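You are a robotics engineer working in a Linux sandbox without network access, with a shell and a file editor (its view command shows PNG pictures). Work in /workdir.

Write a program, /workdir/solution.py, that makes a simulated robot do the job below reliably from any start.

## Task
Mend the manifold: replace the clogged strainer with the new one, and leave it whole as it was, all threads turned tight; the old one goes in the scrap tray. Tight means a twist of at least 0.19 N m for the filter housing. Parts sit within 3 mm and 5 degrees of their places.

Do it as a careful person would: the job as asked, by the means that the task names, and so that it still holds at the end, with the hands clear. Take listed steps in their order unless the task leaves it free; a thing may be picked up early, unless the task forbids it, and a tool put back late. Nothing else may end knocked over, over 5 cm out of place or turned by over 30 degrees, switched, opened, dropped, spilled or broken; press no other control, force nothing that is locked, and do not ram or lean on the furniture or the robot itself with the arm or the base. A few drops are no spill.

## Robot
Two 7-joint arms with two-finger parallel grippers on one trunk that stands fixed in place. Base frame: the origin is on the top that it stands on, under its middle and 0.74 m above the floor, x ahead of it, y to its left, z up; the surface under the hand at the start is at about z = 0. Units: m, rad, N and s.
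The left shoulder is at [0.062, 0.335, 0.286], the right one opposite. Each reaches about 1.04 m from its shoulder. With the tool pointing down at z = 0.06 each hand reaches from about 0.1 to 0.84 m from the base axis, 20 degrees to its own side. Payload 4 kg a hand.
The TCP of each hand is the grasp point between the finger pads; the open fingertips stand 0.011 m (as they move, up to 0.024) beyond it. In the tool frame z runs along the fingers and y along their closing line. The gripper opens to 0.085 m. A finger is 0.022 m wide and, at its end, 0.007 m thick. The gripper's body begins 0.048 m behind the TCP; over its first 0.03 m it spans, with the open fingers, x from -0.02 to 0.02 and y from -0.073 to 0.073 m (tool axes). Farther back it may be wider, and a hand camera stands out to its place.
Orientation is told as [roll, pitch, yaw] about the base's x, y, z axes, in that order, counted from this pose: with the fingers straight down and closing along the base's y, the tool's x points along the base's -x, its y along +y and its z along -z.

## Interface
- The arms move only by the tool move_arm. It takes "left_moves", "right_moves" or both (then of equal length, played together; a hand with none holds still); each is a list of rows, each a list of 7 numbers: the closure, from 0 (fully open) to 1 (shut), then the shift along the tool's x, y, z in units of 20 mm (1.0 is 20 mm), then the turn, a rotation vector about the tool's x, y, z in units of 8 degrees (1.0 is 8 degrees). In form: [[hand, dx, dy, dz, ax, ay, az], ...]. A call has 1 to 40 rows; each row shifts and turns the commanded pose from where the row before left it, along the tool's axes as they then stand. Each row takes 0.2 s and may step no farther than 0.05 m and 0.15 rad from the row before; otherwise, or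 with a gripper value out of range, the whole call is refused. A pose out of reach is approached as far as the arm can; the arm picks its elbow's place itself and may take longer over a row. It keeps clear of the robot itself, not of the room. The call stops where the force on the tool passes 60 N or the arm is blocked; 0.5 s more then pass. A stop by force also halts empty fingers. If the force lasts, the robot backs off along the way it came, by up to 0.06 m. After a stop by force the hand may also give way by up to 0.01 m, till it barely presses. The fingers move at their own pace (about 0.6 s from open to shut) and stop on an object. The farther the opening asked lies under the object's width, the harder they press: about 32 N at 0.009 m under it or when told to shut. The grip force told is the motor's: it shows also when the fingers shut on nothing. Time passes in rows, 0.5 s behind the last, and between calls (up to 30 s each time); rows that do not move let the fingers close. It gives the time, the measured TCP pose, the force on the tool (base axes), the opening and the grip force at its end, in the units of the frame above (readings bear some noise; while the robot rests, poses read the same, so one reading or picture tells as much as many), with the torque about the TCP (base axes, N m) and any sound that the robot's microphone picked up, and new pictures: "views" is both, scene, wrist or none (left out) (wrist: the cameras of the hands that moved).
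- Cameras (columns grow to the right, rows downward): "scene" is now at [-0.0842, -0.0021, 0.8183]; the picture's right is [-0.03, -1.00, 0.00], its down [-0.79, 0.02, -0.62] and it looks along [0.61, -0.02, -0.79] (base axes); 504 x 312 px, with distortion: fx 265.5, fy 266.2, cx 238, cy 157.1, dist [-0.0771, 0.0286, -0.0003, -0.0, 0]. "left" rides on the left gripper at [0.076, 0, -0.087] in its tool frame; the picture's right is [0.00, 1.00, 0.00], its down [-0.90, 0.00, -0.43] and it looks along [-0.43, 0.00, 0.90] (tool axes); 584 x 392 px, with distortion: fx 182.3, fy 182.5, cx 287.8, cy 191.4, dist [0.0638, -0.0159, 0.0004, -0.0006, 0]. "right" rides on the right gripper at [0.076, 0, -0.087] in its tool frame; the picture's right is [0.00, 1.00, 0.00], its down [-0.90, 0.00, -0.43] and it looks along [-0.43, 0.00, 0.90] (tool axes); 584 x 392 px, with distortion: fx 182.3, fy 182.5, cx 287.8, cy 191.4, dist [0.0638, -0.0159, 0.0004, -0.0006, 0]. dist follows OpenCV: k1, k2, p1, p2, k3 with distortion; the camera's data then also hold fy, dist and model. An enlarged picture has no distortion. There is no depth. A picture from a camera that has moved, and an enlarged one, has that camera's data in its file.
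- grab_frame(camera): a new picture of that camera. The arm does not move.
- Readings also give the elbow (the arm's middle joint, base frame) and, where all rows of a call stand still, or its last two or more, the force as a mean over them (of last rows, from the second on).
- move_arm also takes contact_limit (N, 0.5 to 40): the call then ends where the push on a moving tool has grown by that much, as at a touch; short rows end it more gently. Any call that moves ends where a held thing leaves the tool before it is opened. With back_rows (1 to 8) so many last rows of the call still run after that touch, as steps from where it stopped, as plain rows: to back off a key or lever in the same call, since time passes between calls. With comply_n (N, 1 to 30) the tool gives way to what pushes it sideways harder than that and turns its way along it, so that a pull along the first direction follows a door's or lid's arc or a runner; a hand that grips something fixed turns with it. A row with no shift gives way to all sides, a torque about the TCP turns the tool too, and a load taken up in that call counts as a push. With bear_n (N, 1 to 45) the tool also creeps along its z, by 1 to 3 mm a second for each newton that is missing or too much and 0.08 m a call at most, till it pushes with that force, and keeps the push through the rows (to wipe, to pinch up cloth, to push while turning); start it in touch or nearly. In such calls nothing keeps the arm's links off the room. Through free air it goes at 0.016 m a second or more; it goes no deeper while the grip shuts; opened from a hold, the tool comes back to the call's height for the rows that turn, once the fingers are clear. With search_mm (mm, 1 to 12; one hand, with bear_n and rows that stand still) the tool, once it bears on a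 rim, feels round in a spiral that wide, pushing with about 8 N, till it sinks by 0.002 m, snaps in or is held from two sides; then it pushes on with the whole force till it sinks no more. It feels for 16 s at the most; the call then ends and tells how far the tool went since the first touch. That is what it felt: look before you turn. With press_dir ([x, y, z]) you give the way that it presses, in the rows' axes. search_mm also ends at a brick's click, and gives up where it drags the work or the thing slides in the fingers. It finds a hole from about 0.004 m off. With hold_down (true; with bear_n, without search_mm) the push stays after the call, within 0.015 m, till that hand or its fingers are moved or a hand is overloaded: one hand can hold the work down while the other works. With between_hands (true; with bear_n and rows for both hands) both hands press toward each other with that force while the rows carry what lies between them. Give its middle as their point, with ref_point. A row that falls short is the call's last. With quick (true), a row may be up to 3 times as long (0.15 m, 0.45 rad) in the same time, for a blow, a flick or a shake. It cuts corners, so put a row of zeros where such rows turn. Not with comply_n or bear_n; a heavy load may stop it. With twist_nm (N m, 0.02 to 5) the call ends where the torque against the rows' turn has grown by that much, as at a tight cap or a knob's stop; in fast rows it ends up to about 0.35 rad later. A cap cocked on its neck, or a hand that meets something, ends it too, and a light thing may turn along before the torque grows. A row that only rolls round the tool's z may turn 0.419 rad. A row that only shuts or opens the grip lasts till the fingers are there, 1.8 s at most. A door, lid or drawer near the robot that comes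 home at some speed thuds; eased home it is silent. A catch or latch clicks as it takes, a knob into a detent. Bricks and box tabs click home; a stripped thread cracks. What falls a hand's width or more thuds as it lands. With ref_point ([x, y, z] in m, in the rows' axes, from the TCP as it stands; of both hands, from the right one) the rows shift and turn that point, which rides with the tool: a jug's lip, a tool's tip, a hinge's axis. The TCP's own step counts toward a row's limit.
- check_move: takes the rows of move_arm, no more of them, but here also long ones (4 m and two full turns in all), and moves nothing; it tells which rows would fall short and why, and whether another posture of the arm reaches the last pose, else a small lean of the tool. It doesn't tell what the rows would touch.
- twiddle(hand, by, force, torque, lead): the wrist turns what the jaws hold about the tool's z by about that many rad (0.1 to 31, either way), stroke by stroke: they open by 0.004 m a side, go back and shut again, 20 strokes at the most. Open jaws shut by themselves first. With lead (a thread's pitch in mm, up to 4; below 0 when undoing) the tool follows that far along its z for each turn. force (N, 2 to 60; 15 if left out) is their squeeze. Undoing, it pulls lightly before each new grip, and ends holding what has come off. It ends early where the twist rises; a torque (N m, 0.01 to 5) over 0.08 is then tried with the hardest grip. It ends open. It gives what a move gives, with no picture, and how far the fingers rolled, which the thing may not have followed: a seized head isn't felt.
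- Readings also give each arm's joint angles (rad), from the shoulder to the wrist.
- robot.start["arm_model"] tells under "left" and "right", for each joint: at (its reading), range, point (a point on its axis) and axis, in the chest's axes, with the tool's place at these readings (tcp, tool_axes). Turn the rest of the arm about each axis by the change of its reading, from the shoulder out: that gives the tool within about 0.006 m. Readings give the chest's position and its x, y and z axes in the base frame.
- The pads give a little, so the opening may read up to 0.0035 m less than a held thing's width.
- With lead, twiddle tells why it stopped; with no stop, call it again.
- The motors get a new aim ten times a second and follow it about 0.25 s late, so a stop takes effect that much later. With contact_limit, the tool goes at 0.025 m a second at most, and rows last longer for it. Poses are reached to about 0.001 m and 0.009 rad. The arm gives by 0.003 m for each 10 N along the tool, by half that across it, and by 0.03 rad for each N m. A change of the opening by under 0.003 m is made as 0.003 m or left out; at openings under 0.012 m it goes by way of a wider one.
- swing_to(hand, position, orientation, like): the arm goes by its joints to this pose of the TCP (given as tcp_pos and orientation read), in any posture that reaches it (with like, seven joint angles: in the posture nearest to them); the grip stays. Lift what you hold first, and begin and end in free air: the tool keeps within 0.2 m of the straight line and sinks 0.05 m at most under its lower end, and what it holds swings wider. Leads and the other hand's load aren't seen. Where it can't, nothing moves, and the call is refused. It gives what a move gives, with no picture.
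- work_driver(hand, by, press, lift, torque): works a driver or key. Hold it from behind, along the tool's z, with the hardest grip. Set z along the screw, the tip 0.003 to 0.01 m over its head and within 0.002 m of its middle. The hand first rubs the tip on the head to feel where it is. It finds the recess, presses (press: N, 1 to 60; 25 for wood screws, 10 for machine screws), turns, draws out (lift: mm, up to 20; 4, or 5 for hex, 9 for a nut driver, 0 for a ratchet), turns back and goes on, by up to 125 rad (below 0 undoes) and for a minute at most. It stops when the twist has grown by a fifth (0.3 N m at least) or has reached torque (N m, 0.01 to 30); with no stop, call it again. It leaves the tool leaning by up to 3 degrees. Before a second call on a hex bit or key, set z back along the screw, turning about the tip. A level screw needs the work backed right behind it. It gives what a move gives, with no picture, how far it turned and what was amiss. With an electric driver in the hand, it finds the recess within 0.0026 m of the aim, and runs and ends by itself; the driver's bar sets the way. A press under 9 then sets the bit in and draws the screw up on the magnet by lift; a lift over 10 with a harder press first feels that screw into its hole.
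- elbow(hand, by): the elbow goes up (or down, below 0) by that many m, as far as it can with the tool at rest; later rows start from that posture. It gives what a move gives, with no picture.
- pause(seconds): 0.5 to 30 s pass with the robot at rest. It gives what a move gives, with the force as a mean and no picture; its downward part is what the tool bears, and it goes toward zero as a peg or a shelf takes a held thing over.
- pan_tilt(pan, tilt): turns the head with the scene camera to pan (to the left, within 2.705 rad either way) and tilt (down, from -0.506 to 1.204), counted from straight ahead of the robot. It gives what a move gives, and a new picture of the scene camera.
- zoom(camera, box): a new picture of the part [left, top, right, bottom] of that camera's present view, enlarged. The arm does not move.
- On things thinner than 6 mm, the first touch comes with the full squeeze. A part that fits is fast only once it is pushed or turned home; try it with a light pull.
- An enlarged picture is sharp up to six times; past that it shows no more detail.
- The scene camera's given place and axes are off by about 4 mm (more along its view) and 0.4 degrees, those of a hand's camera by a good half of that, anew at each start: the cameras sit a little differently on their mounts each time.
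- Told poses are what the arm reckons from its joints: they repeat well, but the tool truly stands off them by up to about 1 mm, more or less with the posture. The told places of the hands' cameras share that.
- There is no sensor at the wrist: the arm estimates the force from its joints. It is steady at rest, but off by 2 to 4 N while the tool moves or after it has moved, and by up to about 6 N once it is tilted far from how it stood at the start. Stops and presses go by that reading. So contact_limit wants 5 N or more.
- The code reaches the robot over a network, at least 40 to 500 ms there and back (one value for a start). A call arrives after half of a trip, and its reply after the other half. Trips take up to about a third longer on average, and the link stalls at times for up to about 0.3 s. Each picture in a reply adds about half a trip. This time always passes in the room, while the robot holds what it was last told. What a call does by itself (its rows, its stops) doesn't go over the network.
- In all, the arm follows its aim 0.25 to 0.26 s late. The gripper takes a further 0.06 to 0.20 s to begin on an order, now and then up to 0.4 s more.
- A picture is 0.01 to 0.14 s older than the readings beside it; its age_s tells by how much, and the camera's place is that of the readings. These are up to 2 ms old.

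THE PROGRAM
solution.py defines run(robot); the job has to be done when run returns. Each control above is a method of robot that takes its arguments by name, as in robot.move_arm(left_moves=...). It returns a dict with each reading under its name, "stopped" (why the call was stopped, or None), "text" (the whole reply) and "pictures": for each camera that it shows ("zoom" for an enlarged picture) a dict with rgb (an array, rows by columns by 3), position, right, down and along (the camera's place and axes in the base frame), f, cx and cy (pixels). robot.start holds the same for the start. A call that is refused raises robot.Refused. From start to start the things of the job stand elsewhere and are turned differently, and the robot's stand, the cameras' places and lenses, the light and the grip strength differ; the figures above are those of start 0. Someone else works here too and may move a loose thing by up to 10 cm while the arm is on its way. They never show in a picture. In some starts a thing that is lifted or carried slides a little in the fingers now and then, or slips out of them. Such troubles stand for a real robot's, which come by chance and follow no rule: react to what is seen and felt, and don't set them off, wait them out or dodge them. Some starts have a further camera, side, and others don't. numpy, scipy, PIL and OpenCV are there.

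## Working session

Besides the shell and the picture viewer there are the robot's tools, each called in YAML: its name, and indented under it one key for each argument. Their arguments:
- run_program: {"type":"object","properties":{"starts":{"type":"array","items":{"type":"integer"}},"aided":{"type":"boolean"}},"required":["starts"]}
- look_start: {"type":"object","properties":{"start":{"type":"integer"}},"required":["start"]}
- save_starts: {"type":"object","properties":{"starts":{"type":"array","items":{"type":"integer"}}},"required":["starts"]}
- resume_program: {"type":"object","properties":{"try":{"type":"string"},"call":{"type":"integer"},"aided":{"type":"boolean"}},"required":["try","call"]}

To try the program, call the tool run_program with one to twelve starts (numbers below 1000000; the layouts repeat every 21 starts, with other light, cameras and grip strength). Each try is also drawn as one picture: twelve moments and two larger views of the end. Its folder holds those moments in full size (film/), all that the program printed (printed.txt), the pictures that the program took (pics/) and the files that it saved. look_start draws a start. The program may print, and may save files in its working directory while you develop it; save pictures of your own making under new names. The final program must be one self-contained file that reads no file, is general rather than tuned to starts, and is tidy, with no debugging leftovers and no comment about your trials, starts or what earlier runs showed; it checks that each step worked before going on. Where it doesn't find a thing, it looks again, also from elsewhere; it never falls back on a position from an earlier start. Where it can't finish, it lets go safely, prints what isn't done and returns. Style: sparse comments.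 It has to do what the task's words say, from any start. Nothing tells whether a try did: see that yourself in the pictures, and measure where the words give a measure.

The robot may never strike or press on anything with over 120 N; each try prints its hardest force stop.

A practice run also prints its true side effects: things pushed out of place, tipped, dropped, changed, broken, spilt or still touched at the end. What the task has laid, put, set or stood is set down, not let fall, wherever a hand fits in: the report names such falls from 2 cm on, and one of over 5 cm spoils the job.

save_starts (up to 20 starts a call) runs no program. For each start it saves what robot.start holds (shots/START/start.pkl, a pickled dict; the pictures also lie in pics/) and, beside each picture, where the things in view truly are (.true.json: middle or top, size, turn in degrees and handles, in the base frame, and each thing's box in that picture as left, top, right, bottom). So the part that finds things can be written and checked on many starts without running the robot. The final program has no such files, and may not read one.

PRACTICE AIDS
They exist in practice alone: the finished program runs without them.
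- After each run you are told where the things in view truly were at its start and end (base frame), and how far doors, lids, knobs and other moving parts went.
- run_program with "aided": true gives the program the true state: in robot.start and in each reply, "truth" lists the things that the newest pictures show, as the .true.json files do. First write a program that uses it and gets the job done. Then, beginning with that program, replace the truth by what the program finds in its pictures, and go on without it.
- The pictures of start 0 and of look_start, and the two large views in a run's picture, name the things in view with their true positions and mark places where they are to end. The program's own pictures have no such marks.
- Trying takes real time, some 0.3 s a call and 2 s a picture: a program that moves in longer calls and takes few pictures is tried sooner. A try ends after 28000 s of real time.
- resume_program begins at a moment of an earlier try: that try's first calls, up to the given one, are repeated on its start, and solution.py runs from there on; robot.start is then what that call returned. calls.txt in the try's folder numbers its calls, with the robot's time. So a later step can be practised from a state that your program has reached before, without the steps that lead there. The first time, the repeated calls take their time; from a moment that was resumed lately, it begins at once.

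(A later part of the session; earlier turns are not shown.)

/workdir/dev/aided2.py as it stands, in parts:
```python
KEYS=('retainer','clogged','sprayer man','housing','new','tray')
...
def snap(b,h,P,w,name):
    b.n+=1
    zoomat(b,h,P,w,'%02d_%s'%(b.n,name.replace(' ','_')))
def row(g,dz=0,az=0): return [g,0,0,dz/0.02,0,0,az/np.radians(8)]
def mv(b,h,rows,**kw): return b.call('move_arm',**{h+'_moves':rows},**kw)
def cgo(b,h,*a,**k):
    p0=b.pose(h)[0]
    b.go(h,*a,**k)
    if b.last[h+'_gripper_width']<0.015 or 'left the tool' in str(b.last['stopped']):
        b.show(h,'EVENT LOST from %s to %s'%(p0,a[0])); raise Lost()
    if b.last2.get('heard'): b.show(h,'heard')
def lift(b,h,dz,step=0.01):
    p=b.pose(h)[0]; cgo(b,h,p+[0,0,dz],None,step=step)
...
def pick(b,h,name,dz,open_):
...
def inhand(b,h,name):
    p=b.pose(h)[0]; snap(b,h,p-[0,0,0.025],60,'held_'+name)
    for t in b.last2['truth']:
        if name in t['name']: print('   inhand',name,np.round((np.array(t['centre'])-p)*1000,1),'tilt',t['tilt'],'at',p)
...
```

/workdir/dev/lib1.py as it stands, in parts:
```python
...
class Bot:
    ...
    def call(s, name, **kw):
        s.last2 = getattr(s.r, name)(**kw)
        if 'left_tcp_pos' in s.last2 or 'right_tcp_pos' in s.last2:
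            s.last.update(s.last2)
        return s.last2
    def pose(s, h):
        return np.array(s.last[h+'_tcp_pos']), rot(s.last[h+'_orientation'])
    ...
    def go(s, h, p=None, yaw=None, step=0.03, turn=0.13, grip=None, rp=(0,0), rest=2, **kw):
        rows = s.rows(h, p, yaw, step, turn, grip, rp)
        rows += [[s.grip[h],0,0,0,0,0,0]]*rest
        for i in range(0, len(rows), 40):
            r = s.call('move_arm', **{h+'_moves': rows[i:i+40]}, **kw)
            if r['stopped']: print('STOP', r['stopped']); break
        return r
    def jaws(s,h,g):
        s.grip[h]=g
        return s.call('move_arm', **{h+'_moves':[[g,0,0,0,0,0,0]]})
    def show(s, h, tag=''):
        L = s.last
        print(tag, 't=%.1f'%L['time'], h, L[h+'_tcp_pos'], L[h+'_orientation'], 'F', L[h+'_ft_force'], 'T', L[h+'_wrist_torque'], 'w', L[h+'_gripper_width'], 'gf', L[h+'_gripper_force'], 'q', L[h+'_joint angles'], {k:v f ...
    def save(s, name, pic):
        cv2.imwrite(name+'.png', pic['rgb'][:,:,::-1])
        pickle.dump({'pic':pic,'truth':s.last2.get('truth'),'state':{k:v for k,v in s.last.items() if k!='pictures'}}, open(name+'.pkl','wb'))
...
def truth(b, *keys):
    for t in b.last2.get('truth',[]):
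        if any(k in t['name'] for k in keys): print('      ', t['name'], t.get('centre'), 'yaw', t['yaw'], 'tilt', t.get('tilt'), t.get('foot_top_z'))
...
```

```bash
cd /workdir/runs/ && ls && sed -e 's/ q \[[^]]*\]//' 008_start0/printed.txt | cut -c1-200
```

```text
002_start0
003_start0
004_start0
005_start0
006_start0
007_start0
008_start0
008_start1
008_start2
008_start3
off after 6
   inhand housing [  0.3  -0.3 -27.6] tilt 0 at [5.297e-01 3.000e-04 1.566e-01]
   inhand housing [  0.1  -0.4 -27.9] tilt 0 at [5.299e-01 4.000e-04 2.389e-01]
   inhand housing [  0.3  -0.6 -27.6] tilt 0 at [ 0.4197 -0.1894  0.1086]
STOP stopped in row 10 (right hand): the force on the tool changed by as much as was asked; the commanded pose now lies on the row's line, as far along as the tool got
down t=159.9 right [0.4204, -0.1895, 0.0941] [0.0, 0.002, 0.0] F [-1.5, 0.1, -0.4] T [0.04, -0.17, 0.05] w 0.0473 gf 32.0 {'stopped': "stopped in row 10 (right hand): the force on the tool changed by 
grip retainer t=176.3 right [0.5306, 0.0002, 0.1618] [0.0, -0.009, 0.0] F [0.4, -1.6, 1.9] T [0.24, 0.06, 0.05] w 0.024 gf 32.2 {}
   inhand retainer [ -0.6  -0.2 -17.8] tilt 0 at [5.306e-01 2.000e-04 1.618e-01]
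heard t=180.3 right [0.5304, 0.0004, 0.1867] [0.004, 0.007, 0.0] F [-1.2, -1.3, 0.8] T [0.13, -0.23, -0.01] w 0.024 gf 31.9 {'heard': 'pop'}
   inhand retainer [ -1.4  -0.4 -17.7] tilt 1 at [5.304e-01 4.000e-04 1.867e-01]
   inhand retainer [ -0.8  -0.2 -17.7] tilt 0 at [ 0.4198 -0.0808  0.0597]
STOP stopped in row 11 (right hand): the force on the tool changed by as much as was asked; the commanded pose now lies on the row's line, as far along as the tool got
down t=190.3 right [0.4208, -0.0798, 0.0445] [-0.002, -0.002, 0.002] F [-1.9, -1.8, 1.9] T [0.17, -0.35, 0.0] w 0.024 gf 31.9 {'stopped': "stopped in row 11 (right hand): the force on the tool changed
grip clogged t=206.1 right [0.5302, 0.0003, 0.133] [-0.002, -0.004, -0.002] F [-1.5, -1.7, 0.7] T [0.25, -0.2, 0.0] w 0.0259 gf 31.6 {}
   inhand clogged [ -0.2  -0.3 -25. ] tilt 0 at [5.302e-01 3.000e-04 1.330e-01]
   inhand clogged [  0.1   0.  -25.1] tilt 0 at [ 0.5299 -0.      0.2101]
   inhand clogged [ -0.5  -0.3 -24.6] tilt 0 at [ 0.5495 -0.2397  0.0896]
STOP stopped in row 10 (right hand): the force on the tool changed by as much as was asked; the commanded pose now lies on the row's line, as far along as the tool got
down t=220.7 right [0.5502, -0.2401, 0.0749] [0.004, 0.001, 0.005] F [-3.1, -0.7, 1.7] T [0.15, -0.32, 0.16] w 0.0259 gf 31.6 {'stopped': "stopped in row 10 (right hand): the force on the tool changed
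grip new t=240.0 left [0.4441, 0.0846, 0.071] [0.0, 0.002, -0.007] F [2.2, 2.3, -0.3] T [0.05, 0.19, 0.05] w 0.0257 gf 32.1 {}
   inhand new [ -0.1   0.4 -25. ] tilt 0 at [0.4441 0.0846 0.071 ]
STOP stopped in row 10 (left hand): the held thing left the tool; the commanded pose is now the measured one
EVENT LOST from [0.4441 0.0846 0.071 ] to [0.4441 0.0846 0.211 ] t=244.0 left [0.4442, 0.0844, 0.1574] [-0.002, 0.0, -0.007] F [0.5, -0.4, -1.1] T [0.2, -0.04, -0.08] w 0.0 gf 25.0 {'stopped': 'stoppe
None
       new strainer [0.446, 0.085, 0.046] yaw -46.0 tilt 0 [0.018, 0.073]
       filter retainer [0.42, -0.08, 0.026] yaw 90.0 tilt 0 [0.018, 0.035]
       filter housing [0.421, -0.189, 0.066] yaw 102.0 tilt 0 [0.018, 0.114]
       clogged strainer [0.55, -0.24, 0.05] yaw 90.0 tilt 0 [0.022, 0.077]
       sprayer manifold [0.53, 0.0, 0.082] yaw 90.0 tilt 0 [0.018, 0.146]
       scrap tray [0.55, -0.24, 0.033] yaw 90.0 tilt 0 [0.018, 0.048]
grip new t=259.4 left [0.4457, 0.0849, 0.071] [-0.001, 0.0, -0.007] F [1.9, 0.8, 3.0] T [0.08, 0.2, -0.08] w 0.0252 gf 31.7 {}
   inhand new [  0.3   0.1 -25. ] tilt 0 at [0.4457 0.0849 0.071 ]
   inhand new [  0.5   0.8 -25.7] tilt 0 at [0.4455 0.0852 0.2107]
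   inhand new [ -0.2   0.1 -25.3] tilt 0 at [ 5.302e-01 -1.000e-04  2.103e-01]
enter t=276.0 left [0.53, 0.0003, 0.1857] [0.0, -0.003, -0.007] F [1.0, -3.0, -1.1] T [0.74, 0.18, -0.09] w 0.0252 gf 31.7 {}
STOP stopped in row 20 (left hand): the force on the tool changed by as much as was asked; the commanded pose now lies on the row's line, as far along as the tool got
home t=280.9 left [0.5302, -0.0002, 0.1333] [0.0, -0.002, 0.0] F [0.7, 1.1, 1.8] T [0.15, 0.03, -0.28] w 0.0252 gf 32.1 {'stopped': "stopped in row 20 (left hand): the force on the tool changed by as 
   inhand new [ -0.2   0.2 -25.3] tilt 0 at [ 5.302e-01 -2.000e-04  1.333e-01]
grip retainer t=302.6 right [0.4203, -0.0797, 0.0448] [-0.003, 0.0, 0.001] F [1.7, 1.4, 1.4] T [-0.09, 0.33, 0.06] w 0.024 gf 31.7 {}
   inhand retainer [ -0.3  -0.3 -18.8] tilt 0 at [ 0.4203 -0.0797  0.0448]
   inhand retainer [ -0.9  -0.1 -18.5] tilt 0 at [ 0.4209 -0.0799  0.1845]
   inhand retainer [ -0.8  -0.2 -16.9] tilt 0 at [ 0.5298 -0.0008  0.1799]
enter t=318.4 right [0.5297, 0.0003, 0.1653] [0.002, -0.007, -0.007] F [0.4, 0.5, 0.0] T [-0.05, 0.08, 0.08] w 0.0233 gf 32.4 {}
press t=319.9 right [0.5297, 0.0003, 0.1645] [0.002, -0.007, -0.007] F [-0.7, 1.2, 0.8] T [-0.23, -0.01, 0.06] w 0.0233 gf 31.8 {}
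press t=321.4 right [0.5298, 0.0003, 0.1632] [0.002, -0.007, -0.007] F [-1.3, 1.0, 1.4] T [-0.17, -0.07, 0.03] w 0.0233 gf 31.7 {}
press t=322.9 right [0.5297, 0.0003, 0.1623] [0.002, -0.007, -0.007] F [-1.7, 1.2, 2.5] T [-0.17, -0.14, 0.05] w 0.0233 gf 32.1 {}
press t=324.4 right [0.5297, 0.0004, 0.1623] [0.002, -0.007, -0.007] F [-1.6, 1.1, 4.7] T [-0.17, -0.12, 0.05] w 0.0233 gf 32.0 {}
press t=325.9 right [0.5298, 0.0005, 0.1622] [0.002, -0.007, -0.007] F [-1.9, 0.7, 6.2] T [-0.18, -0.07, 0.05] w 0.0233 gf 31.4 {}
press t=327.6 right [0.5299, 0.0006, 0.1622] [0.002, -0.007, -0.007] F [-2.2, 0.6, 7.9] T [-0.21, -0.07, 0.05] w 0.0233 gf 31.4 {}
press t=329.1 right [0.5299, 0.0008, 0.1622] [0.002, -0.009, -0.009] F [-1.5, 0.4, 9.2] T [-0.21, -0.09, 0.05] w 0.0233 gf 32.0 {}
press t=330.6 right [0.5299, 0.0008, 0.1621] [0.002, -0.01, -0.009] F [-2.0, -0.2, 10.8] T [-0.22, -0.09, 0.04] w 0.0233 gf 32.1 {}
press t=332.1 right [0.53, 0.0008, 0.1621] [0.002, -0.01, -0.009] F [-2.3, -0.4, 12.3] T [-0.26, -0.06, 0.04] w 0.0233 gf 32.0 {}
press t=333.7 right [0.53, 0.0008, 0.1621] [0.002, -0.01, -0.009] F [-2.6, -1.0, 13.9] T [-0.24, -0.04, 0.03] w 0.0233 gf 32.1 {}
press t=335.2 right [0.53, 0.0008, 0.162] [0.002, -0.01, -0.009] F [-3.3, -1.3, 15.4] T [-0.24, -0.06, 0.04] w 0.0233 gf 31.7 {}
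press t=336.7 right [0.5301, 0.0008, 0.162] [0.002, -0.012, -0.009] F [-3.8, -1.7, 17.0] T [-0.26, -0.05, 0.04] w 0.0233 gf 31.7 {}
   inhand retainer [ -0.1   0.2 -18. ] tilt 1 at [0.5301 0.0008 0.162 ]
grip housing t=356.4 right [0.4216, -0.1889, 0.0936] [0.004, 0.004, 0.002] F [-0.7, -0.8, -0.6] T [0.05, -0.07, 0.05] w 0.0473 gf 32.4 {}
   inhand housing [ -0.6  -0.1 -27.6] tilt 0 at [ 0.4216 -0.1889  0.0936]
   inhand housing [  0.3   0.2 -27.5] tilt 0 at [ 0.4207 -0.1892  0.2435]
   inhand housing [ -0.4  -0.8 -27.8] tilt 1 at [0.5304 0.0008 0.2428]
over t=372.5 right [0.5304, 0.0004, 0.1647] [0.004, 0.0, -0.206] F [-0.4, 1.1, 0.4] T [-0.15, 0.02, 0.09] w 0.0473 gf 31.4 {}
STOP stopped in row 18 (right hand): the force on the tool changed by as much as was asked; the commanded pose now lies on the row's line, as far along as the tool got
rest t=377.0 right [0.5301, 0.0, 0.1511] [0.003, 0.002, -0.197] F [-1.4, -0.5, 0.1] T [0.19, -0.06, 0.07] w 0.0473 gf 31.5 {'stopped': "stopped in row 18 (right hand): the force on the tool changed by
   inhand housing [ -0.1   0.  -28.1] tilt 0 at [0.5301 0.     0.1511]
stroke t=387.6 right [0.5301, 0.0006, 0.1491] [0.002, -0.002, 1.885] F [-1.6, 0.5, 1.3] T [-0.03, -0.13, -0.07] w 0.0473 gf 32.2 {}
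       filter housing [0.53, 0.0, 0.121] yaw -150.0 tilt 0 [0.073, 0.169]
stroke t=408.0 right [0.5302, 0.0008, 0.1465] [0.0, -0.002, 1.88] F [-1.0, -1.6, 4.2] T [0.07, 0.07, -0.03] w 0.048 gf 31.7 {}
       filter housing [0.53, 0.0, 0.119] yaw -31.0 tilt 0 [0.071, 0.167]
STOP stopped in row 19 (right hand): the torque grew by the amount asked; the commanded pose is now the measured one
stroke t=424.6 right [0.5298, 0.0002, 0.1469] [-0.002, -0.003, -2.752] F [-1.9, 0.7, 0.0] T [-0.08, -0.14, 0.06] w 0.048 gf 32.1 {'stopped': 'stopped in row 19 (right hand): the torque grew by the amo
       filter housing [0.53, 0.0, 0.118] yaw -177.0 tilt 0 [0.07, 0.166]
open t=426.7 right [0.5298, 0.0001, 0.1468] [-0.002, -0.005, -2.751] F [-1.5, 1.0, -0.2] T [-0.11, -0.14, 0.1] w 0.0763 gf 0.1 {}
       new strainer [0.531, 0.0, 0.108] yaw -45.0 tilt 0 [0.08, 0.135]
       filter retainer [0.53, 0.001, 0.145] yaw 75.0 tilt 0 [0.137, 0.153]
       filter housing [0.53, 0.0, 0.118] yaw -177.0 tilt 0 [0.07, 0.166]
       clogged strainer [0.55, -0.24, 0.05] yaw 90.0 tilt 0 [0.022, 0.077]
       sprayer manifold [0.53, 0.0, 0.082] yaw 90.0 tilt 0 [0.018, 0.146]
       scrap tray [0.55, -0.24, 0.033] yaw 90.0 tilt 0 [0.018, 0.048]
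```

```bash
cd /workdir/runs/ && for i in 1 2 3; do echo == $i; sed -e 's/ q \[[^]]*\]//' 008_start$i/printed.txt | grep -E "EVENT|inhand|off after|heard" | cut -c1-170; done
```

```text
== 1
off after 5
   inhand housing [ -0.3   0.1 -28.5] tilt 0 at [ 5.303e-01 -1.000e-04  1.555e-01]
EVENT LOST from [ 5.303e-01 -1.000e-04  1.555e-01] to [ 5.303e-01 -1.000e-04  2.375e-01] t=126.8 right [0.53, 0.0001, 0.2129] [0.002, -0.002, -0.21] F [-0.2, 0.2, 0.0] T 
off after 1
   inhand housing [  5.6  -1.7 -31.7] tilt 5 at [ 5.294e-01 -3.000e-04  1.627e-01]
   inhand housing [  5.2  -1.  -31.8] tilt 6 at [0.5298 0.     0.2448]
   inhand housing [  5.5   0.4 -32.2] tilt 6 at [ 0.4195 -0.1904  0.1092]
   inhand retainer [  0.3  -0.4 -18.3] tilt 0 at [5.297e-01 4.000e-04 1.623e-01]
heard t=186.0 right [0.5301, 0.0004, 0.1873] [-0.001, -0.002, 0.004] F [-0.1, 0.0, 0.3] T [0.0, 0.01, -0.23] w 0.0241 gf 28.1 {'heard': 'pop'}
   inhand retainer [ -0.1  -0.4 -19.3] tilt 0 at [5.301e-01 4.000e-04 1.873e-01]
   inhand retainer [  0.5  -0.4 -18.5] tilt 1 at [ 0.4195 -0.0796  0.0595]
   inhand clogged [  0.3  -0.2 -24.8] tilt 0 at [0.5297 0.0012 0.1328]
   inhand clogged [  0.1   0.1 -25.1] tilt 0 at [0.5299 0.0019 0.2101]
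   inhand clogged [  0.9  -0.1 -25.8] tilt 0 at [ 0.5501 -0.2399  0.0898]
   inhand new [ -0.1   1.1 -25.4] tilt 0 at [0.5021 0.1499 0.0714]
   inhand new [  0.4   1.  -26.1] tilt 0 at [0.5016 0.15   0.2111]
   inhand new [  0.4   0.6 -25.8] tilt 0 at [5.306e-01 4.000e-04 2.098e-01]
   inhand new [  0.5   0.3 -25.2] tilt 0 at [ 5.305e-01 -3.000e-04  1.332e-01]
   inhand retainer [  0.5   0.2 -19.3] tilt 0 at [ 0.4195 -0.0802  0.0453]
   inhand retainer [  1.2   0.  -18.6] tilt 1 at [ 0.4198 -0.081   0.1846]
   inhand retainer [  1.3  -0.5 -18.5] tilt 0 at [ 5.297e-01 -5.000e-04  1.805e-01]
   inhand retainer [  1.3   0.2 -19.4] tilt 0 at [0.5297 0.0008 0.1634]
   inhand housing [  0.2  -0.4 -27.8] tilt 0 at [ 0.4208 -0.1906  0.0938]
EVENT LOST from [ 0.4208 -0.1906  0.0938] to [ 0.4208 -0.1906  0.2438] t=347.7 right [0.4204, -0.1904, 0.2438] [0.003, -0.003, 0.0] F [-1.5, 1.0, 0.6] T [-0.19, -0.02, -0
EVENT fallen {'name': 'filter housing', 'centre': [0.422, -0.108, 0.042], 'size': [0.048, 0.048, 0.096], 'yaw': 179.0, 'tilt': 90, 'foot_top_z': [0.014, 0.07]}
== 2
off after 6
   inhand housing [  0.9  -0.7 -30.8] tilt 1 at [ 5.301e-01 -3.000e-04  1.558e-01]
   inhand housing [  0.8  -1.  -30.8] tilt 1 at [ 0.5302 -0.      0.2388]
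   inhand housing [ -0.1   0.  -30.2] tilt 1 at [ 0.4201 -0.19    0.1092]
   inhand retainer [ -0.2   0.  -17. ] tilt 0 at [0.5302 0.     0.161 ]
heard t=151.6 right [0.5299, -0.0001, 0.1864] [0.0, 0.0, 0.005] F [-0.2, 0.8, 0.1] T [-0.22, 0.02, -0.15] w 0.0241 gf 34.0 {'heard': 'pop'}
   inhand retainer [  0.1  -0.9 -17.4] tilt 0 at [ 5.299e-01 -1.000e-04  1.864e-01]
   inhand retainer [  0.3  -0.8 -17.2] tilt 0 at [ 0.4197 -0.0802  0.0592]
   inhand clogged [ -0.6  -0.9 -24.8] tilt 0 at [ 5.306e-01 -1.000e-04  1.328e-01]
   inhand clogged [ -0.5  -0.4 -26. ] tilt 1 at [5.305e-01 4.000e-04 2.110e-01]
   inhand clogged [ -1.   -0.9 -24.6] tilt 0 at [ 0.55   -0.2391  0.0896]
   inhand new [  0.    0.8 -25.8] tilt 0 at [0.532  0.2492 0.0718]
   inhand new [  0.5   0.3 -25.5] tilt 1 at [0.5315 0.2487 0.2105]
   inhand new [  0.8   0.8 -25.8] tilt 1 at [5.302e-01 2.000e-04 2.098e-01]
   inhand new [  0.9   0.2 -25.5] tilt 0 at [ 5.301e-01 -2.000e-04  1.335e-01]
   inhand retainer [  0.6  -0.2 -18.9] tilt 0 at [ 0.4184 -0.0808  0.0449]
   inhand retainer [  0.9  -0.6 -18.3] tilt 0 at [ 0.4191 -0.0804  0.1843]
   inhand retainer [  0.9  -0.9 -18.9] tilt 0 at [ 5.301e-01 -1.000e-04  1.799e-01]
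   inhand retainer [  1.   -0.4 -18.1] tilt 4 at [5.300e-01 4.000e-04 1.631e-01]
   inhand housing [ -0.1  -1.  -28. ] tilt 0 at [ 0.4191 -0.19    0.094 ]
   inhand housing [  0.   -0.5 -28.2] tilt 1 at [ 0.419  -0.1895  0.2442]
   inhand housing [  1.   -0.1 -27.7] tilt 0 at [ 0.53   -0.0009  0.2427]
   inhand housing [  0.8  -0.2 -28.7] tilt 0 at [5.302e-01 2.000e-04 1.517e-01]
== 3
off after 5
   inhand housing [ -0.1  -0.1 -29.1] tilt 0 at [5.301e-01 1.000e-04 1.561e-01]
   inhand housing [ -0.2  -0.4 -29.1] tilt 1 at [5.302e-01 4.000e-04 2.381e-01]
   inhand housing [  0.1   0.1 -28.1] tilt 0 at [ 0.4189 -0.1901  0.1091]
   inhand retainer [  0.2  -0.1 -18.3] tilt 0 at [5.298e-01 1.000e-04 1.623e-01]
heard t=146.3 right [0.5297, 0.0002, 0.1873] [-0.005, 0.0, 0.0] F [0.5, 1.1, -1.5] T [-0.03, 0.21, 0.02] w 0.0241 gf 41.7 {'heard': 'pop'}
   inhand retainer [  0.3  -0.2 -19.3] tilt 1 at [5.297e-01 2.000e-04 1.873e-01]
   inhand retainer [ -0.4   0.1 -19. ] tilt 0 at [ 0.4204 -0.0801  0.059 ]
   inhand clogged [  0.2   0.6 -24.9] tilt 0 at [5.298e-01 4.000e-04 1.329e-01]
   inhand clogged [  0.1   0.1 -25.6] tilt 0 at [ 5.299e-01 -1.000e-04  2.106e-01]
   inhand clogged [  0.7  -0.5 -24.4] tilt 0 at [ 0.5503 -0.2395  0.0894]
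   inhand new [ -0.3   0.  -25. ] tilt 0 at [0.4693 0.193  0.071 ]
   inhand new [  0.   -0.1 -25.2] tilt 0 at [0.469  0.1931 0.2102]
   inhand new [ -0.4  -0.2 -23.1] tilt 0 at [5.304e-01 2.000e-04 2.101e-01]
   inhand new [ -0.1   0.3 -23.3] tilt 0 at [ 5.301e-01 -3.000e-04  1.313e-01]
   inhand retainer [ -0.6  -0.3 -19.3] tilt 0 at [ 0.4206 -0.0787  0.0453]
   inhand retainer [ -0.3   0.2 -19.6] tilt 0 at [ 0.4193 -0.0792  0.1846]
   inhand retainer [ -0.3   0.3 -19.4] tilt 0 at [ 5.293e-01 -3.000e-04  1.804e-01]
   inhand retainer [ -0.7   0.4 -19.2] tilt 0 at [0.5307 0.0006 0.1632]
   inhand housing [ -0.5   0.5 -28.1] tilt 0 at [ 0.4205 -0.1905  0.0941]
   inhand housing [ -0.2  -0.4 -27.7] tilt 1 at [ 0.4202 -0.1896  0.2437]
   inhand housing [ -1.3   0.2 -28.3] tilt 1 at [ 5.303e-01 -2.000e-04  2.423e-01]
   inhand housing [ -0.7   0.1 -28.9] tilt 0 at [ 5.307e-01 -1.000e-04  1.519e-01]
```

View /workdir/runs/008_start1/film.png

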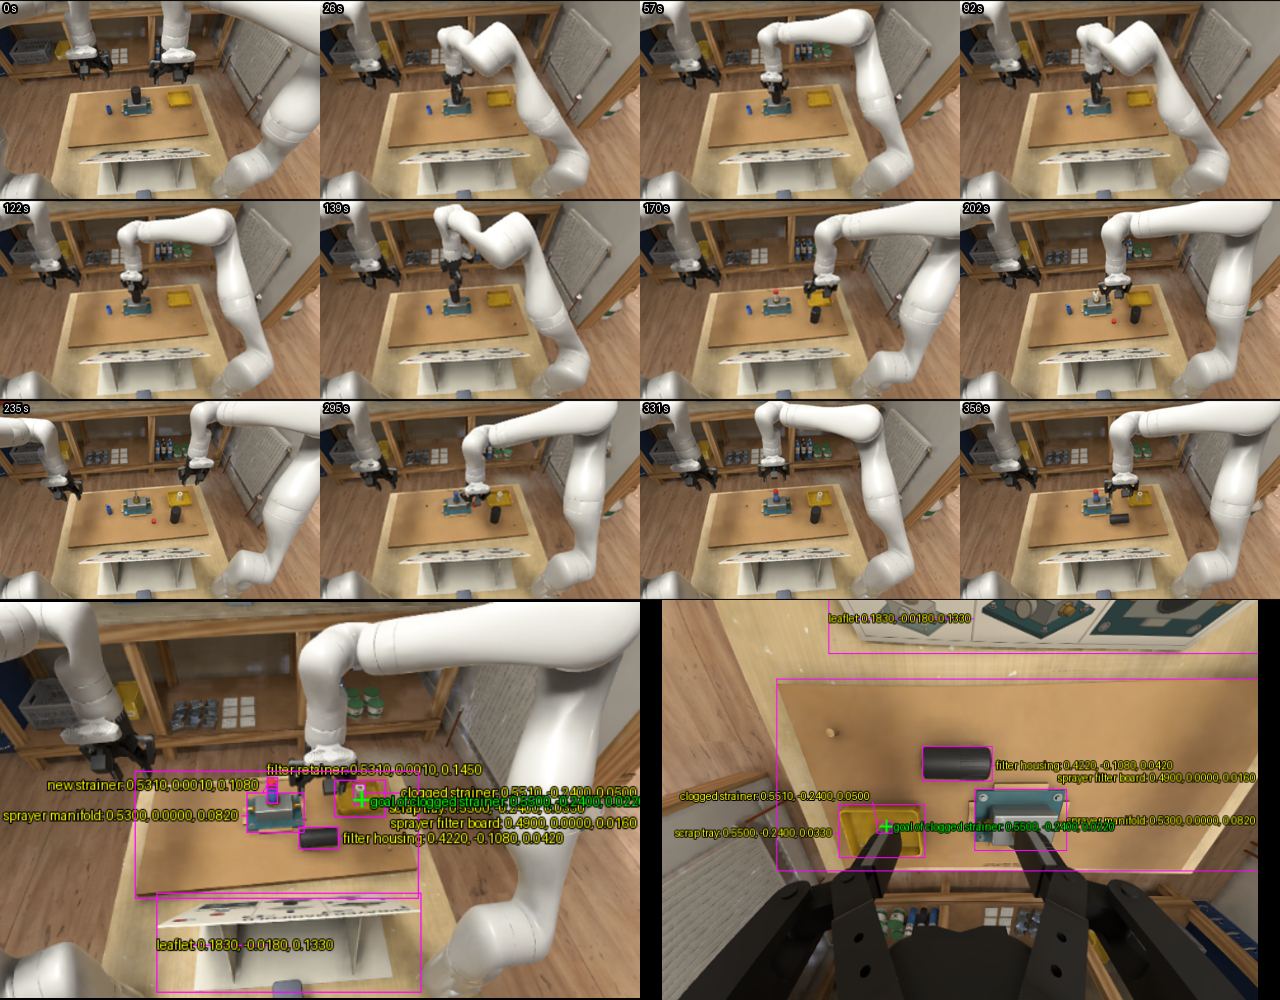

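```bash
cd /workdir/runs/ && ls 008_start1/*.png | xargs -n1 basename | tr '\n' ' '; cat > ../dev/mont.py <<'EOF'
import sys
from PIL import Image, ImageDraw
out=sys.argv[1]; cols=int(sys.argv[2]); fs=sys.argv[3:]
ims=[Image.open(f).convert('RGB') for f in fs]
W=max(i.size[0] for i in ims); H=max(i.size[1] for i in ims)
s=min(1,1560/(W*cols)); W=int(W*s); H=int(H*s)
M=Image.new('RGB',(W*cols,H*((len(ims)+cols-1)//cols)))
for j,im in enumerate(ims):
    if s<1: im=im.resize((int(im.size[0]*s),int(im.size[1]*s)),Image.LANCZOS)
    ImageDraw.Draw(im).text((3,3),'/'.join(fs[j].split('/')[-2:]),fill=(255,255,0))
    M.paste(im,((j%cols)*W,(j//cols)*H))
M.save(out)
EOF
python3 ../dev/mont.py ../m0.png 4 $(ls 008_start1/[0-9]*.png | sed -n '2,3p;6,8p;10,12p;14,16p;18,19p;21,24p;26,29p;30,35p')
```

```text
01_h0hi.png 02_h0.png 03_h180.png 04_h180hi.png 05_held_housing.png 06_held_housing.png 07_held_housing.png 08_held_housing.png 09_pre_retainer.png 10_held_retainer.png 11_held_retainer.png 12_held_retainer.png 13_pre_clogged.png 14_held_clogged.png 15_held_clogged.png 16_held_clogged.png 17_pre_new.png 18_held_new.png 19_held_new.png 20_post.png 21_held_new.png 22_held_new.png 23_seated.png 24_pre_retainer.png 25_held_retainer.png 26_held_retainer.png 27_post.png 28_held_retainer.png 29_held_retainer.png 30_seated.png 31_pre_housing.png 32_held_housing.png 33_fallen_housing.png film.png 
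```

View /workdir/m0.png

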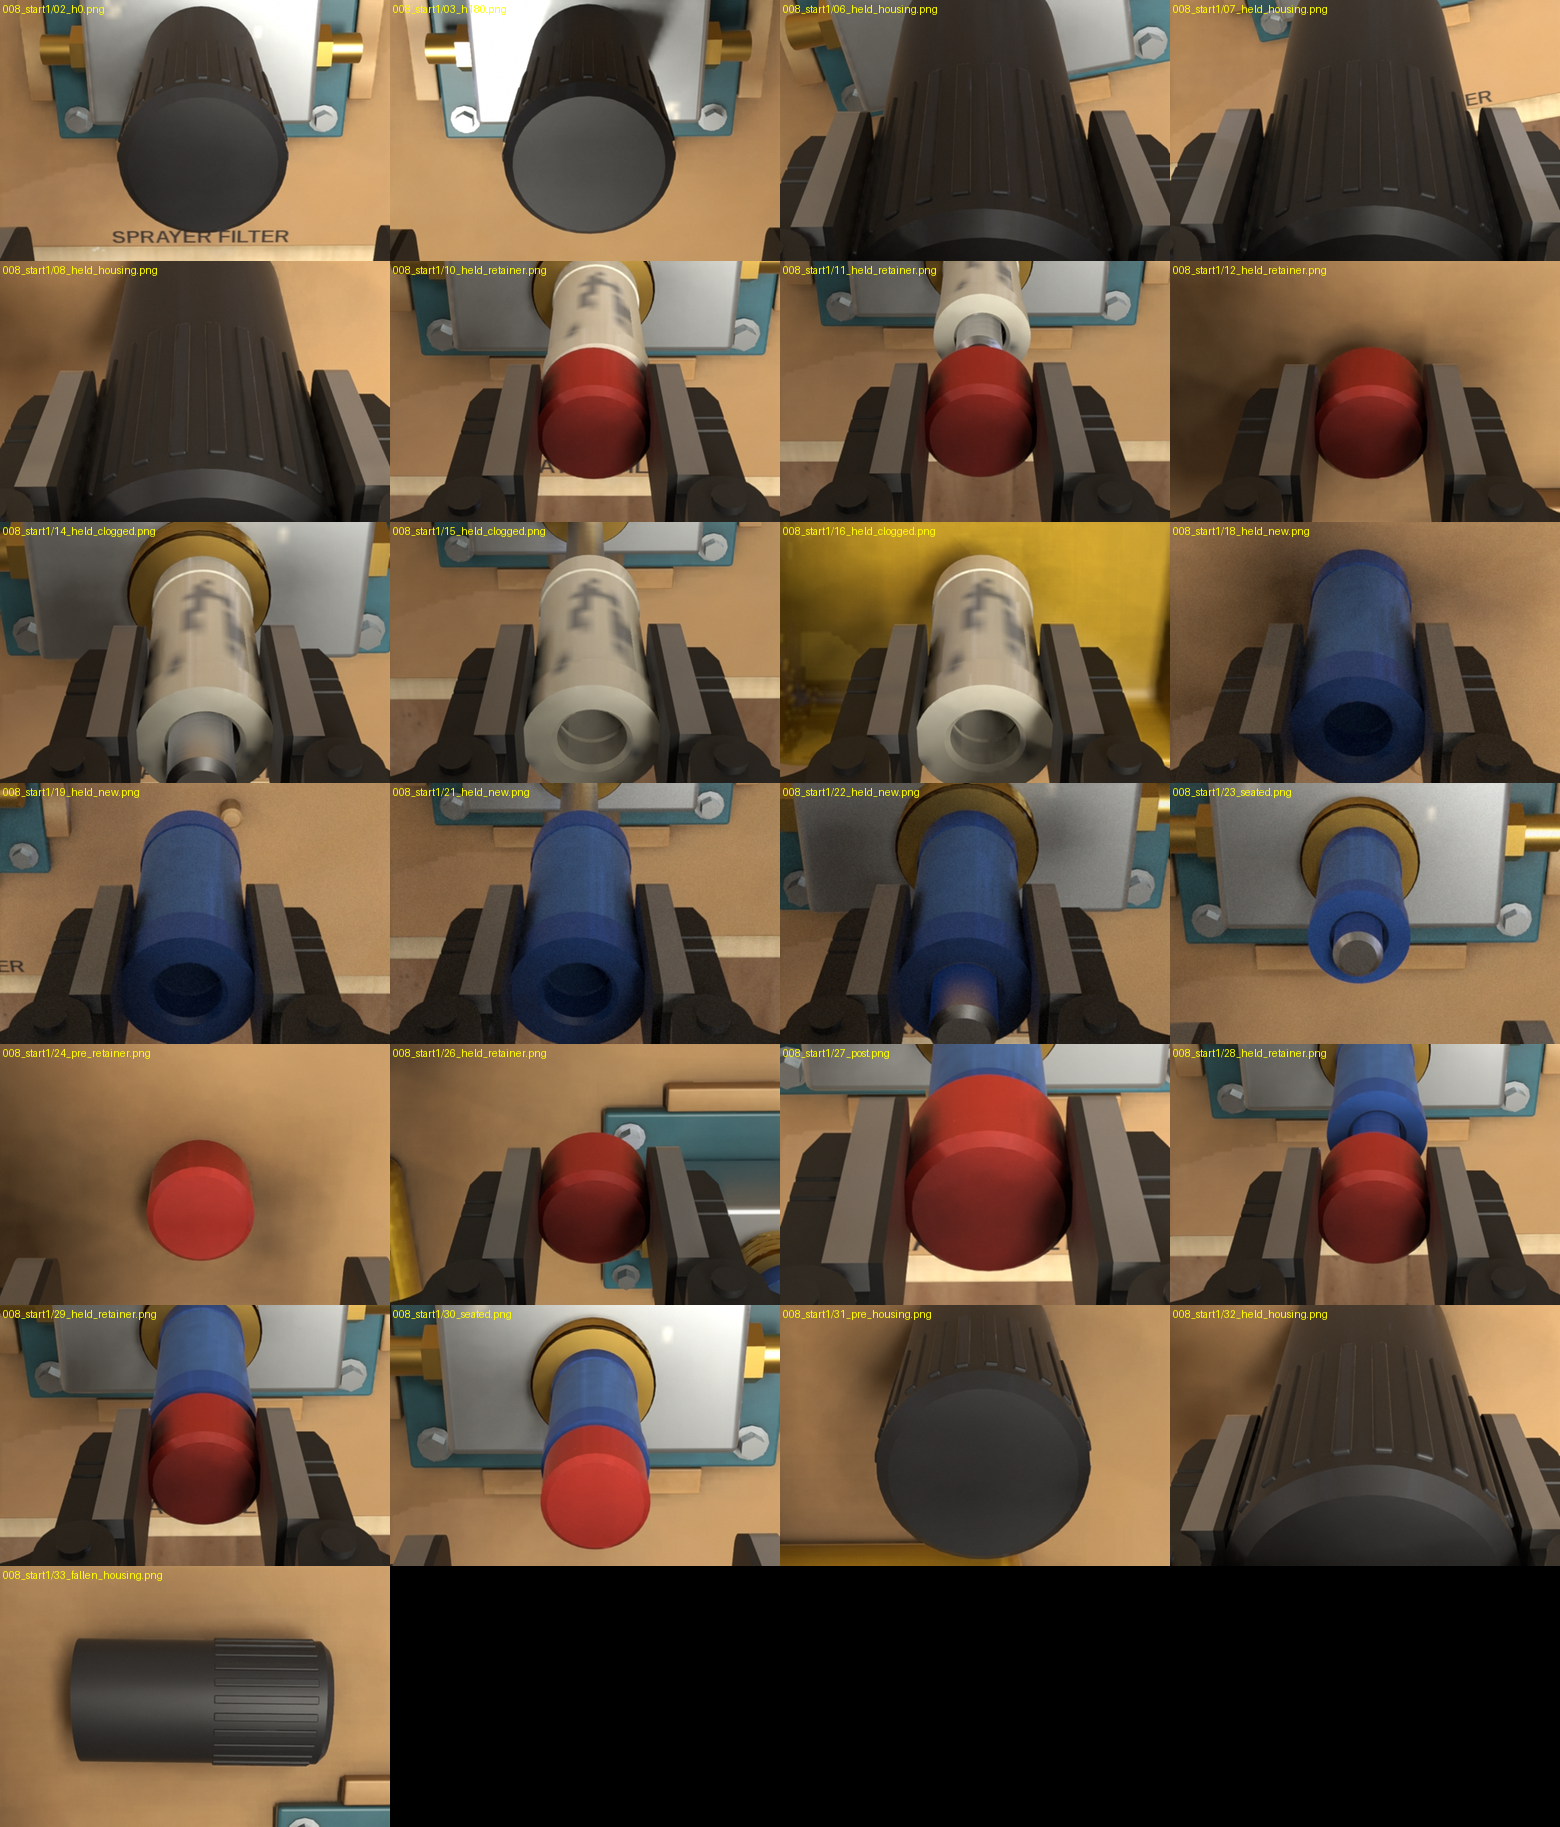

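```bash
cd /workdir && grep -E "^(enter|rest|grip housing)" runs/008_start2/printed.txt | cut -c1-100; awk '$2>230 && $2<290' runs/008_start2/calls.txt | tr '\n' ';'
```

```text
enter t=207.3 left [0.5297, -0.0002, 0.1852] [-0.003, 0.002, 0.002] F [-0.3, 0.2, -1.6] T [-0.06, -0
enter t=237.5 right [0.5303, 0.0002, 0.1713] [0.0, -0.002, 0.004] F [0.5, 0.2, 0.2] T [-0.01, 0.08, 
grip housing t=265.4 right [0.4191, -0.19, 0.094] [0.0, -0.005, -0.005] F [0.7, -0.3, -0.6] T [0.1, 
rest t=281.8 right [0.5302, 0.0002, 0.1517] [0.005, 0.002, -0.199] F [0.8, 0.7, -1.9] T [-0.18, -0.0
146 231.5 s move_arm;147 231.5 s grab_frame;148 231.7 s zoom;149 233.7 s move_arm;150 233.8 s grab_frame;151 233.9 s zoom;152 235.1 s move_arm;153 235.2 s grab_frame;154 235.3 s zoom;155 237.5 s move_arm;156 238.7 s move_arm;157 239.9 s move_arm;158 241.1 s move_arm;159 242.2 s move_arm;160 243.4 s move_arm;161 244.6 s move_arm;162 245.8 s move_arm;163 246.9 s move_arm;164 248.1 s move_arm;165 249.3 s move_arm;166 250.5 s move_arm;167 251.6 s move_arm;168 251.7 s grab_frame;169 251.8 s zoom;170 253.9 s move_arm;171 255.3 s move_arm;172 255.3 s grab_frame;173 255.5 s zoom;174 256.7 s move_arm;175 256.8 s grab_frame;176 259.4 s move_arm;177 261.0 s move_arm;178 261.0 s grab_frame;179 261.2 s zoom;180 261.3 s grab_frame;181 263.7 s move_arm;182 265.4 s move_arm;183 265.4 s grab_frame;184 265.6 s zoom;185 269.6 s move_arm;186 269.6 s grab_frame;187 269.8 s zoom;188 272.4 s move_arm;189 272.5 s grab_frame;190 272.6 s zoom;191 277.6 s move_arm;192 281.8 s move_arm;193 281.9 s grab_frame;194 282.0 s zoom;
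```

```bash
cd /workdir && grep -E "^(press|STOP)" runs/008_start2/printed.txt | cut -c1-130 | tail -20; cat dev/lib1.py dev/aided2.py > solution.py; cat >> solution.py <<'EOF'
def run(robot):
    b = Bot(robot); L='left'; R='right'; X,Y=0.53,0.0; b.grip[R]=1
    for i in range(30):
        mv(b,R,[row(1,0.001),row(1),row(1)]); b.show(R,'press')
        if b.last['right_ft_force'][2]>36 or b.last2.get('heard'): break
    inhand(b,R,'retainer'); truth(b,*KEYS)
    b.go(R,b.pose(R)[0],0); b.show(R)
    b.jaws(R,0.4); b.go(R,[X,Y,0.21],0); snap(b,R,[X,Y,0.12],50,'seated'); truth(b,*KEYS)
    pick(b,R,'housing',-0.02,0.1); lift(b,R,0.15); inhand(b,R,'housing')
    cgo(b,R,[X,Y,0.243],-0.2); inhand(b,R,'housing')
    cgo(b,R,[X,Y,0.165],-0.2,step=0.004,contact_limit=6); b.show(R,'over')
    cgo(b,R,[X,Y,0.145],-0.2,step=0.001,contact_limit=6); b.show(R,'rest'); inhand(b,R,'housing')
    for i in range(4):
        b.call('twiddle',hand=R,by=25,force=30,torque=0.3,lead=3); b.show(R,'tw')
        st=b.last['stopped']
        b.call('grab_frame',camera=R); truth(b,'housing')
        if st: break
    b.jaws(R,1); b.show(R,'shut')
    for i in range(10):
        mv(b,R,[row(1,0,-0.05),row(1),row(1)]); b.show(R,'undo')
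    b.call('grab_frame',camera=R); truth(b,'housing')
    for i in range(25):
        mv(b,R,[row(1,0,0.04),row(1),row(1)]); b.show(R,'do')
        b.call('grab_frame',camera=R); truth(b,'housing')
        if b.last['right_wrist_torque'][2]>0.8: break
EOF
```

```text
STOP stopped in row 9 (right hand): the force on the tool changed by as much as was asked; the commanded pose now lies on the row'
STOP stopped in row 11 (right hand): the force on the tool changed by as much as was asked; the commanded pose now lies on the row
STOP stopped in row 11 (right hand): the force on the tool changed by as much as was asked; the commanded pose now lies on the row
STOP stopped in row 21 (left hand): the force on the tool changed by as much as was asked; the commanded pose now lies on the row'
STOP stopped in row 8 (right hand): the force on the tool changed by as much as was asked; the commanded pose now lies on the row'
press t=238.7 right [0.5304, 0.0003, 0.1713] [0.0, -0.002, 0.004] F [0.6, 0.1, 2.5] T [0.01, 0.08, 0.07] w 0.0241 gf 34.1 q [0.333
press t=239.9 right [0.5304, 0.0003, 0.1713] [0.0, -0.002, 0.004] F [0.1, -0.3, 4.2] T [-0.02, 0.13, 0.09] w 0.0241 gf 33.6 q [0.3
press t=241.1 right [0.5304, 0.0003, 0.1713] [0.0, -0.002, 0.004] F [-0.2, -0.7, 5.6] T [0.01, 0.16, 0.09] w 0.0241 gf 33.9 q [0.3
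press t=242.2 right [0.5304, 0.0003, 0.1712] [0.0, -0.002, 0.004] F [-0.6, -1.0, 7.2] T [-0.01, 0.17, 0.09] w 0.0241 gf 34.2 q [0.
press t=243.4 right [0.5303, 0.0003, 0.1712] [0.0, -0.002, 0.004] F [-0.9, -1.3, 8.7] T [-0.06, 0.17, 0.07] w 0.0241 gf 33.3 q [0.
press t=244.6 right [0.5303, 0.0003, 0.1711] [0.0, -0.002, 0.004] F [-1.3, -1.6, 10.2] T [-0.05, 0.18, 0.06] w 0.0241 gf 33.8 q [0
press t=245.8 right [0.5303, 0.0004, 0.171] [0.0, -0.002, 0.004] F [-1.5, -1.8, 11.5] T [-0.05, 0.23, 0.1] w 0.0241 gf 34.0 q [0.3
press t=246.9 right [0.5303, 0.0004, 0.1709] [0.0, -0.002, 0.004] F [-1.5, -1.8, 11.4] T [-0.07, 0.2, 0.08] w 0.0241 gf 33.8 q [0.
press t=248.1 right [0.53, 0.0004, 0.1634] [0.0, -0.002, 0.005] F [-0.9, 1.5, 3.2] T [-0.33, 0.13, 0.01] w 0.0241 gf 33.9 q [0.333
press t=249.3 right [0.5299, 0.0002, 0.1633] [0.002, -0.003, 0.005] F [0.6, 1.8, 4.9] T [-0.24, 0.2, -0.01] w 0.0241 gf 34.0 q [0.
press t=250.5 right [0.5301, 0.0003, 0.1632] [0.0, -0.002, 0.005] F [-3.0, 0.2, 7.8] T [-0.31, 0.03, -0.02] w 0.0241 gf 33.4 q [0.
press t=251.6 right [0.53, 0.0004, 0.1631] [0.0, -0.003, 0.004] F [-2.0, 0.2, 9.0] T [-0.3, 0.06, -0.02] w 0.0241 gf 33.7 q [0.333
STOP stopped in row 18 (right hand): the force on the tool changed by as much as was asked; the commanded pose now lies on the row
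STOP stopped in row 14 (right hand): the torque grew by the amount asked; the commanded pose is now the measured one
```

resume_program:
  try: "008_start2"
  call: 167
  aided: true

```text
start 2: the program ran to its end; ended at 427 s after 100 calls; force stops 0; side effects: manifold housing is still touched; picture: runs/009_start2/film.png
truly, at the start (base frame, m): new strainer middle [0.532, 0.249, 0.046], turned 96.0 degrees; filter housing middle [0.53, 0.0, 0.114], turned 90.0 degrees; manifold scrap top [0.55, -0.24, 0.022], turned 90.0 degrees; leaflet middle [0.178, -0.016, 0.133], turned 87.0 degrees; sprayer manifold middle [0.53, 0.0, 0.082], turned 90.0 degrees; sprayer filter board middle [0.49, 0.0, 0.016], turned 90.0 degrees; scrap tray middle [0.55, -0.24, 0.033], turned 90.0 degrees
truly, at the end (base frame, m): new strainer middle [0.531, 0.0, 0.108], turned 95.0 degrees; filter housing middle [0.53, 0.0, 0.114], turned 89.0 degrees; clogged strainer middle [0.549, -0.241, 0.05], turned 91.0 degrees; manifold scrap top [0.55, -0.24, 0.022], turned 90.0 degrees; sprayer manifold middle [0.53, 0.0, 0.082], turned 90.0 degrees; sprayer filter board middle [0.49, 0.0, 0.016], turned 90.0 degrees; scrap tray middle [0.55, -0.24, 0.033], turned 90.0 degrees; leaflet middle [0.178, -0.016, 0.133], turned 87.0 degrees
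8, 0.001, 0.1442] [-0.002, 0.005, -2.342] F [2.8, 0.3, -0.7] T [-0.03, 0.25, 0.38] w 0.0481 gf 33.8 q [0.522, 0.773, -0.171, 1.251, 0.129, 1.122, 0.099] {}
       filter housing [0.53, 0.0, 0.114] yaw 89.0 tilt 0 [0.066, 0.162]
do t=416.6 right [0.5309, 0.001, 0.1441] [-0.002, 0.005, -2.384] F [0.5, 0.8, -0.2] T [-0.24, 0.06, 0.42] w 0.0481 gf 33.2 q [0.527, 0.773, -0.161, 1.251, 0.122, 1.122, 0.063] {}
       filter housing [0.53, 0.0, 0.114] yaw 89.0 tilt 0 [0.066, 0.162]
do t=417.8 right [0.531, 0.0012, 0.1441] [-0.002, 0.005, -2.428] F [0.5, 1.1, -1.1] T [-0.34, 0.05, 0.35] w 0.0481 gf 34.2 q [0.532, 0.771, -0.148, 1.251, 0.113, 1.121, 0.024] {}
       filter housing [0.53, 0.0, 0.114] yaw 89.0 tilt 0 [0.066, 0.162]
do t=419.1 right [0.531, 0.0012, 0.1441] [-0.002, 0.005, -2.47] F [1.9, 0.7, -0.8] T [-0.28, 0.25, 0.16] w 0.0476 gf 33.6 q [0.538, 0.771, -0.14, 1.253, 0.106, 1.121, -0.01] {}
       filter housing [0.53, 0.0, 0.114] yaw 89.0 tilt 0 [0.066, 0.162]
do t=420.4 right [0.5306, 0.0008, 0.1441] [-0.003, -0.002, -2.517] F [1.0, -0.4, -0.9] T [-0.28, 0.15, 0.2] w 0.0476 gf 32.8 q [0.543, 0.773, -0.127, 1.246, 0.094, 1.129, -0.051] {}
       filter housing [0.53, 0.0, 0.114] yaw 89.0 tilt 0 [0.066, 0.162]
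do t=421.7 right [0.5307, 0.0006, 0.1441] [-0.007, 0.003, -2.557] F [0.2, -0.8, -1.8] T [-0.15, 0.03, 0.18] w 0.0473 gf 31.3 q [0.545, 0.77, -0.12, 1.253, 0.086, 1.121, -0.082] {}
       filter housing [0.53, 0.0, 0.114] yaw 89.0 tilt 0 [0.066, 0.162]
do t=423.0 right [0.5302, 0.0003, 0.1442] [-0.005, 0.004, -2.58] F [-0.6, -1.2, 1.5] T [-0.1, -0.01, 0.53] w 0.0473 gf 31.5 q [0.548, 0.768, -0.113, 1.255, 0.082, 1.121, -0.105] {}
       filter housing [0.53, 0.0, 0.114] yaw 89.0 tilt 0 [0.066, 0.162]
do t=424.3 right [0.5303, 0.0005, 0.1441] [-0.005, 0.002, -2.621] F [-2.0, -0.5, -0.1] T [0.03, 0.06, 0.66] w 0.0476 gf 33.1 q [0.555, 0.768, -0.103, 1.255, 0.073, 1.121, -0.141] {}
       filter housing [0.53, 0.0, 0.114] yaw 89.0 tilt 0 [0.066, 0.162]
do t=425.6 right [0.5306, 0.0006, 0.1441] [-0.005, 0.004, -2.656] F [2.4, 0.7, -1.1] T [-0.23, 0.26, 0.55] w 0.0476 gf 33.6 q [0.559, 0.768, -0.094, 1.253, 0.068, 1.121, -0.169] {}
       filter housing [0.53, 0.0, 0.114] yaw 89.0 tilt 0 [0.066, 0.162]
do t=426.9 right [0.5307, 0.0007, 0.1441] [-0.005, 0.004, -2.703] F [-0.5, -0.6, -1.4] T [0.05, -0.21, 0.58] w 0.0481 gf 33.6 q [0.565, 0.766, -0.082, 1.255, 0.059, 1.119, -0.211] {}
       filter housing [0.53, 0.0, 0.114] yaw 89.0 tilt 0 [0.066, 0.162]
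```

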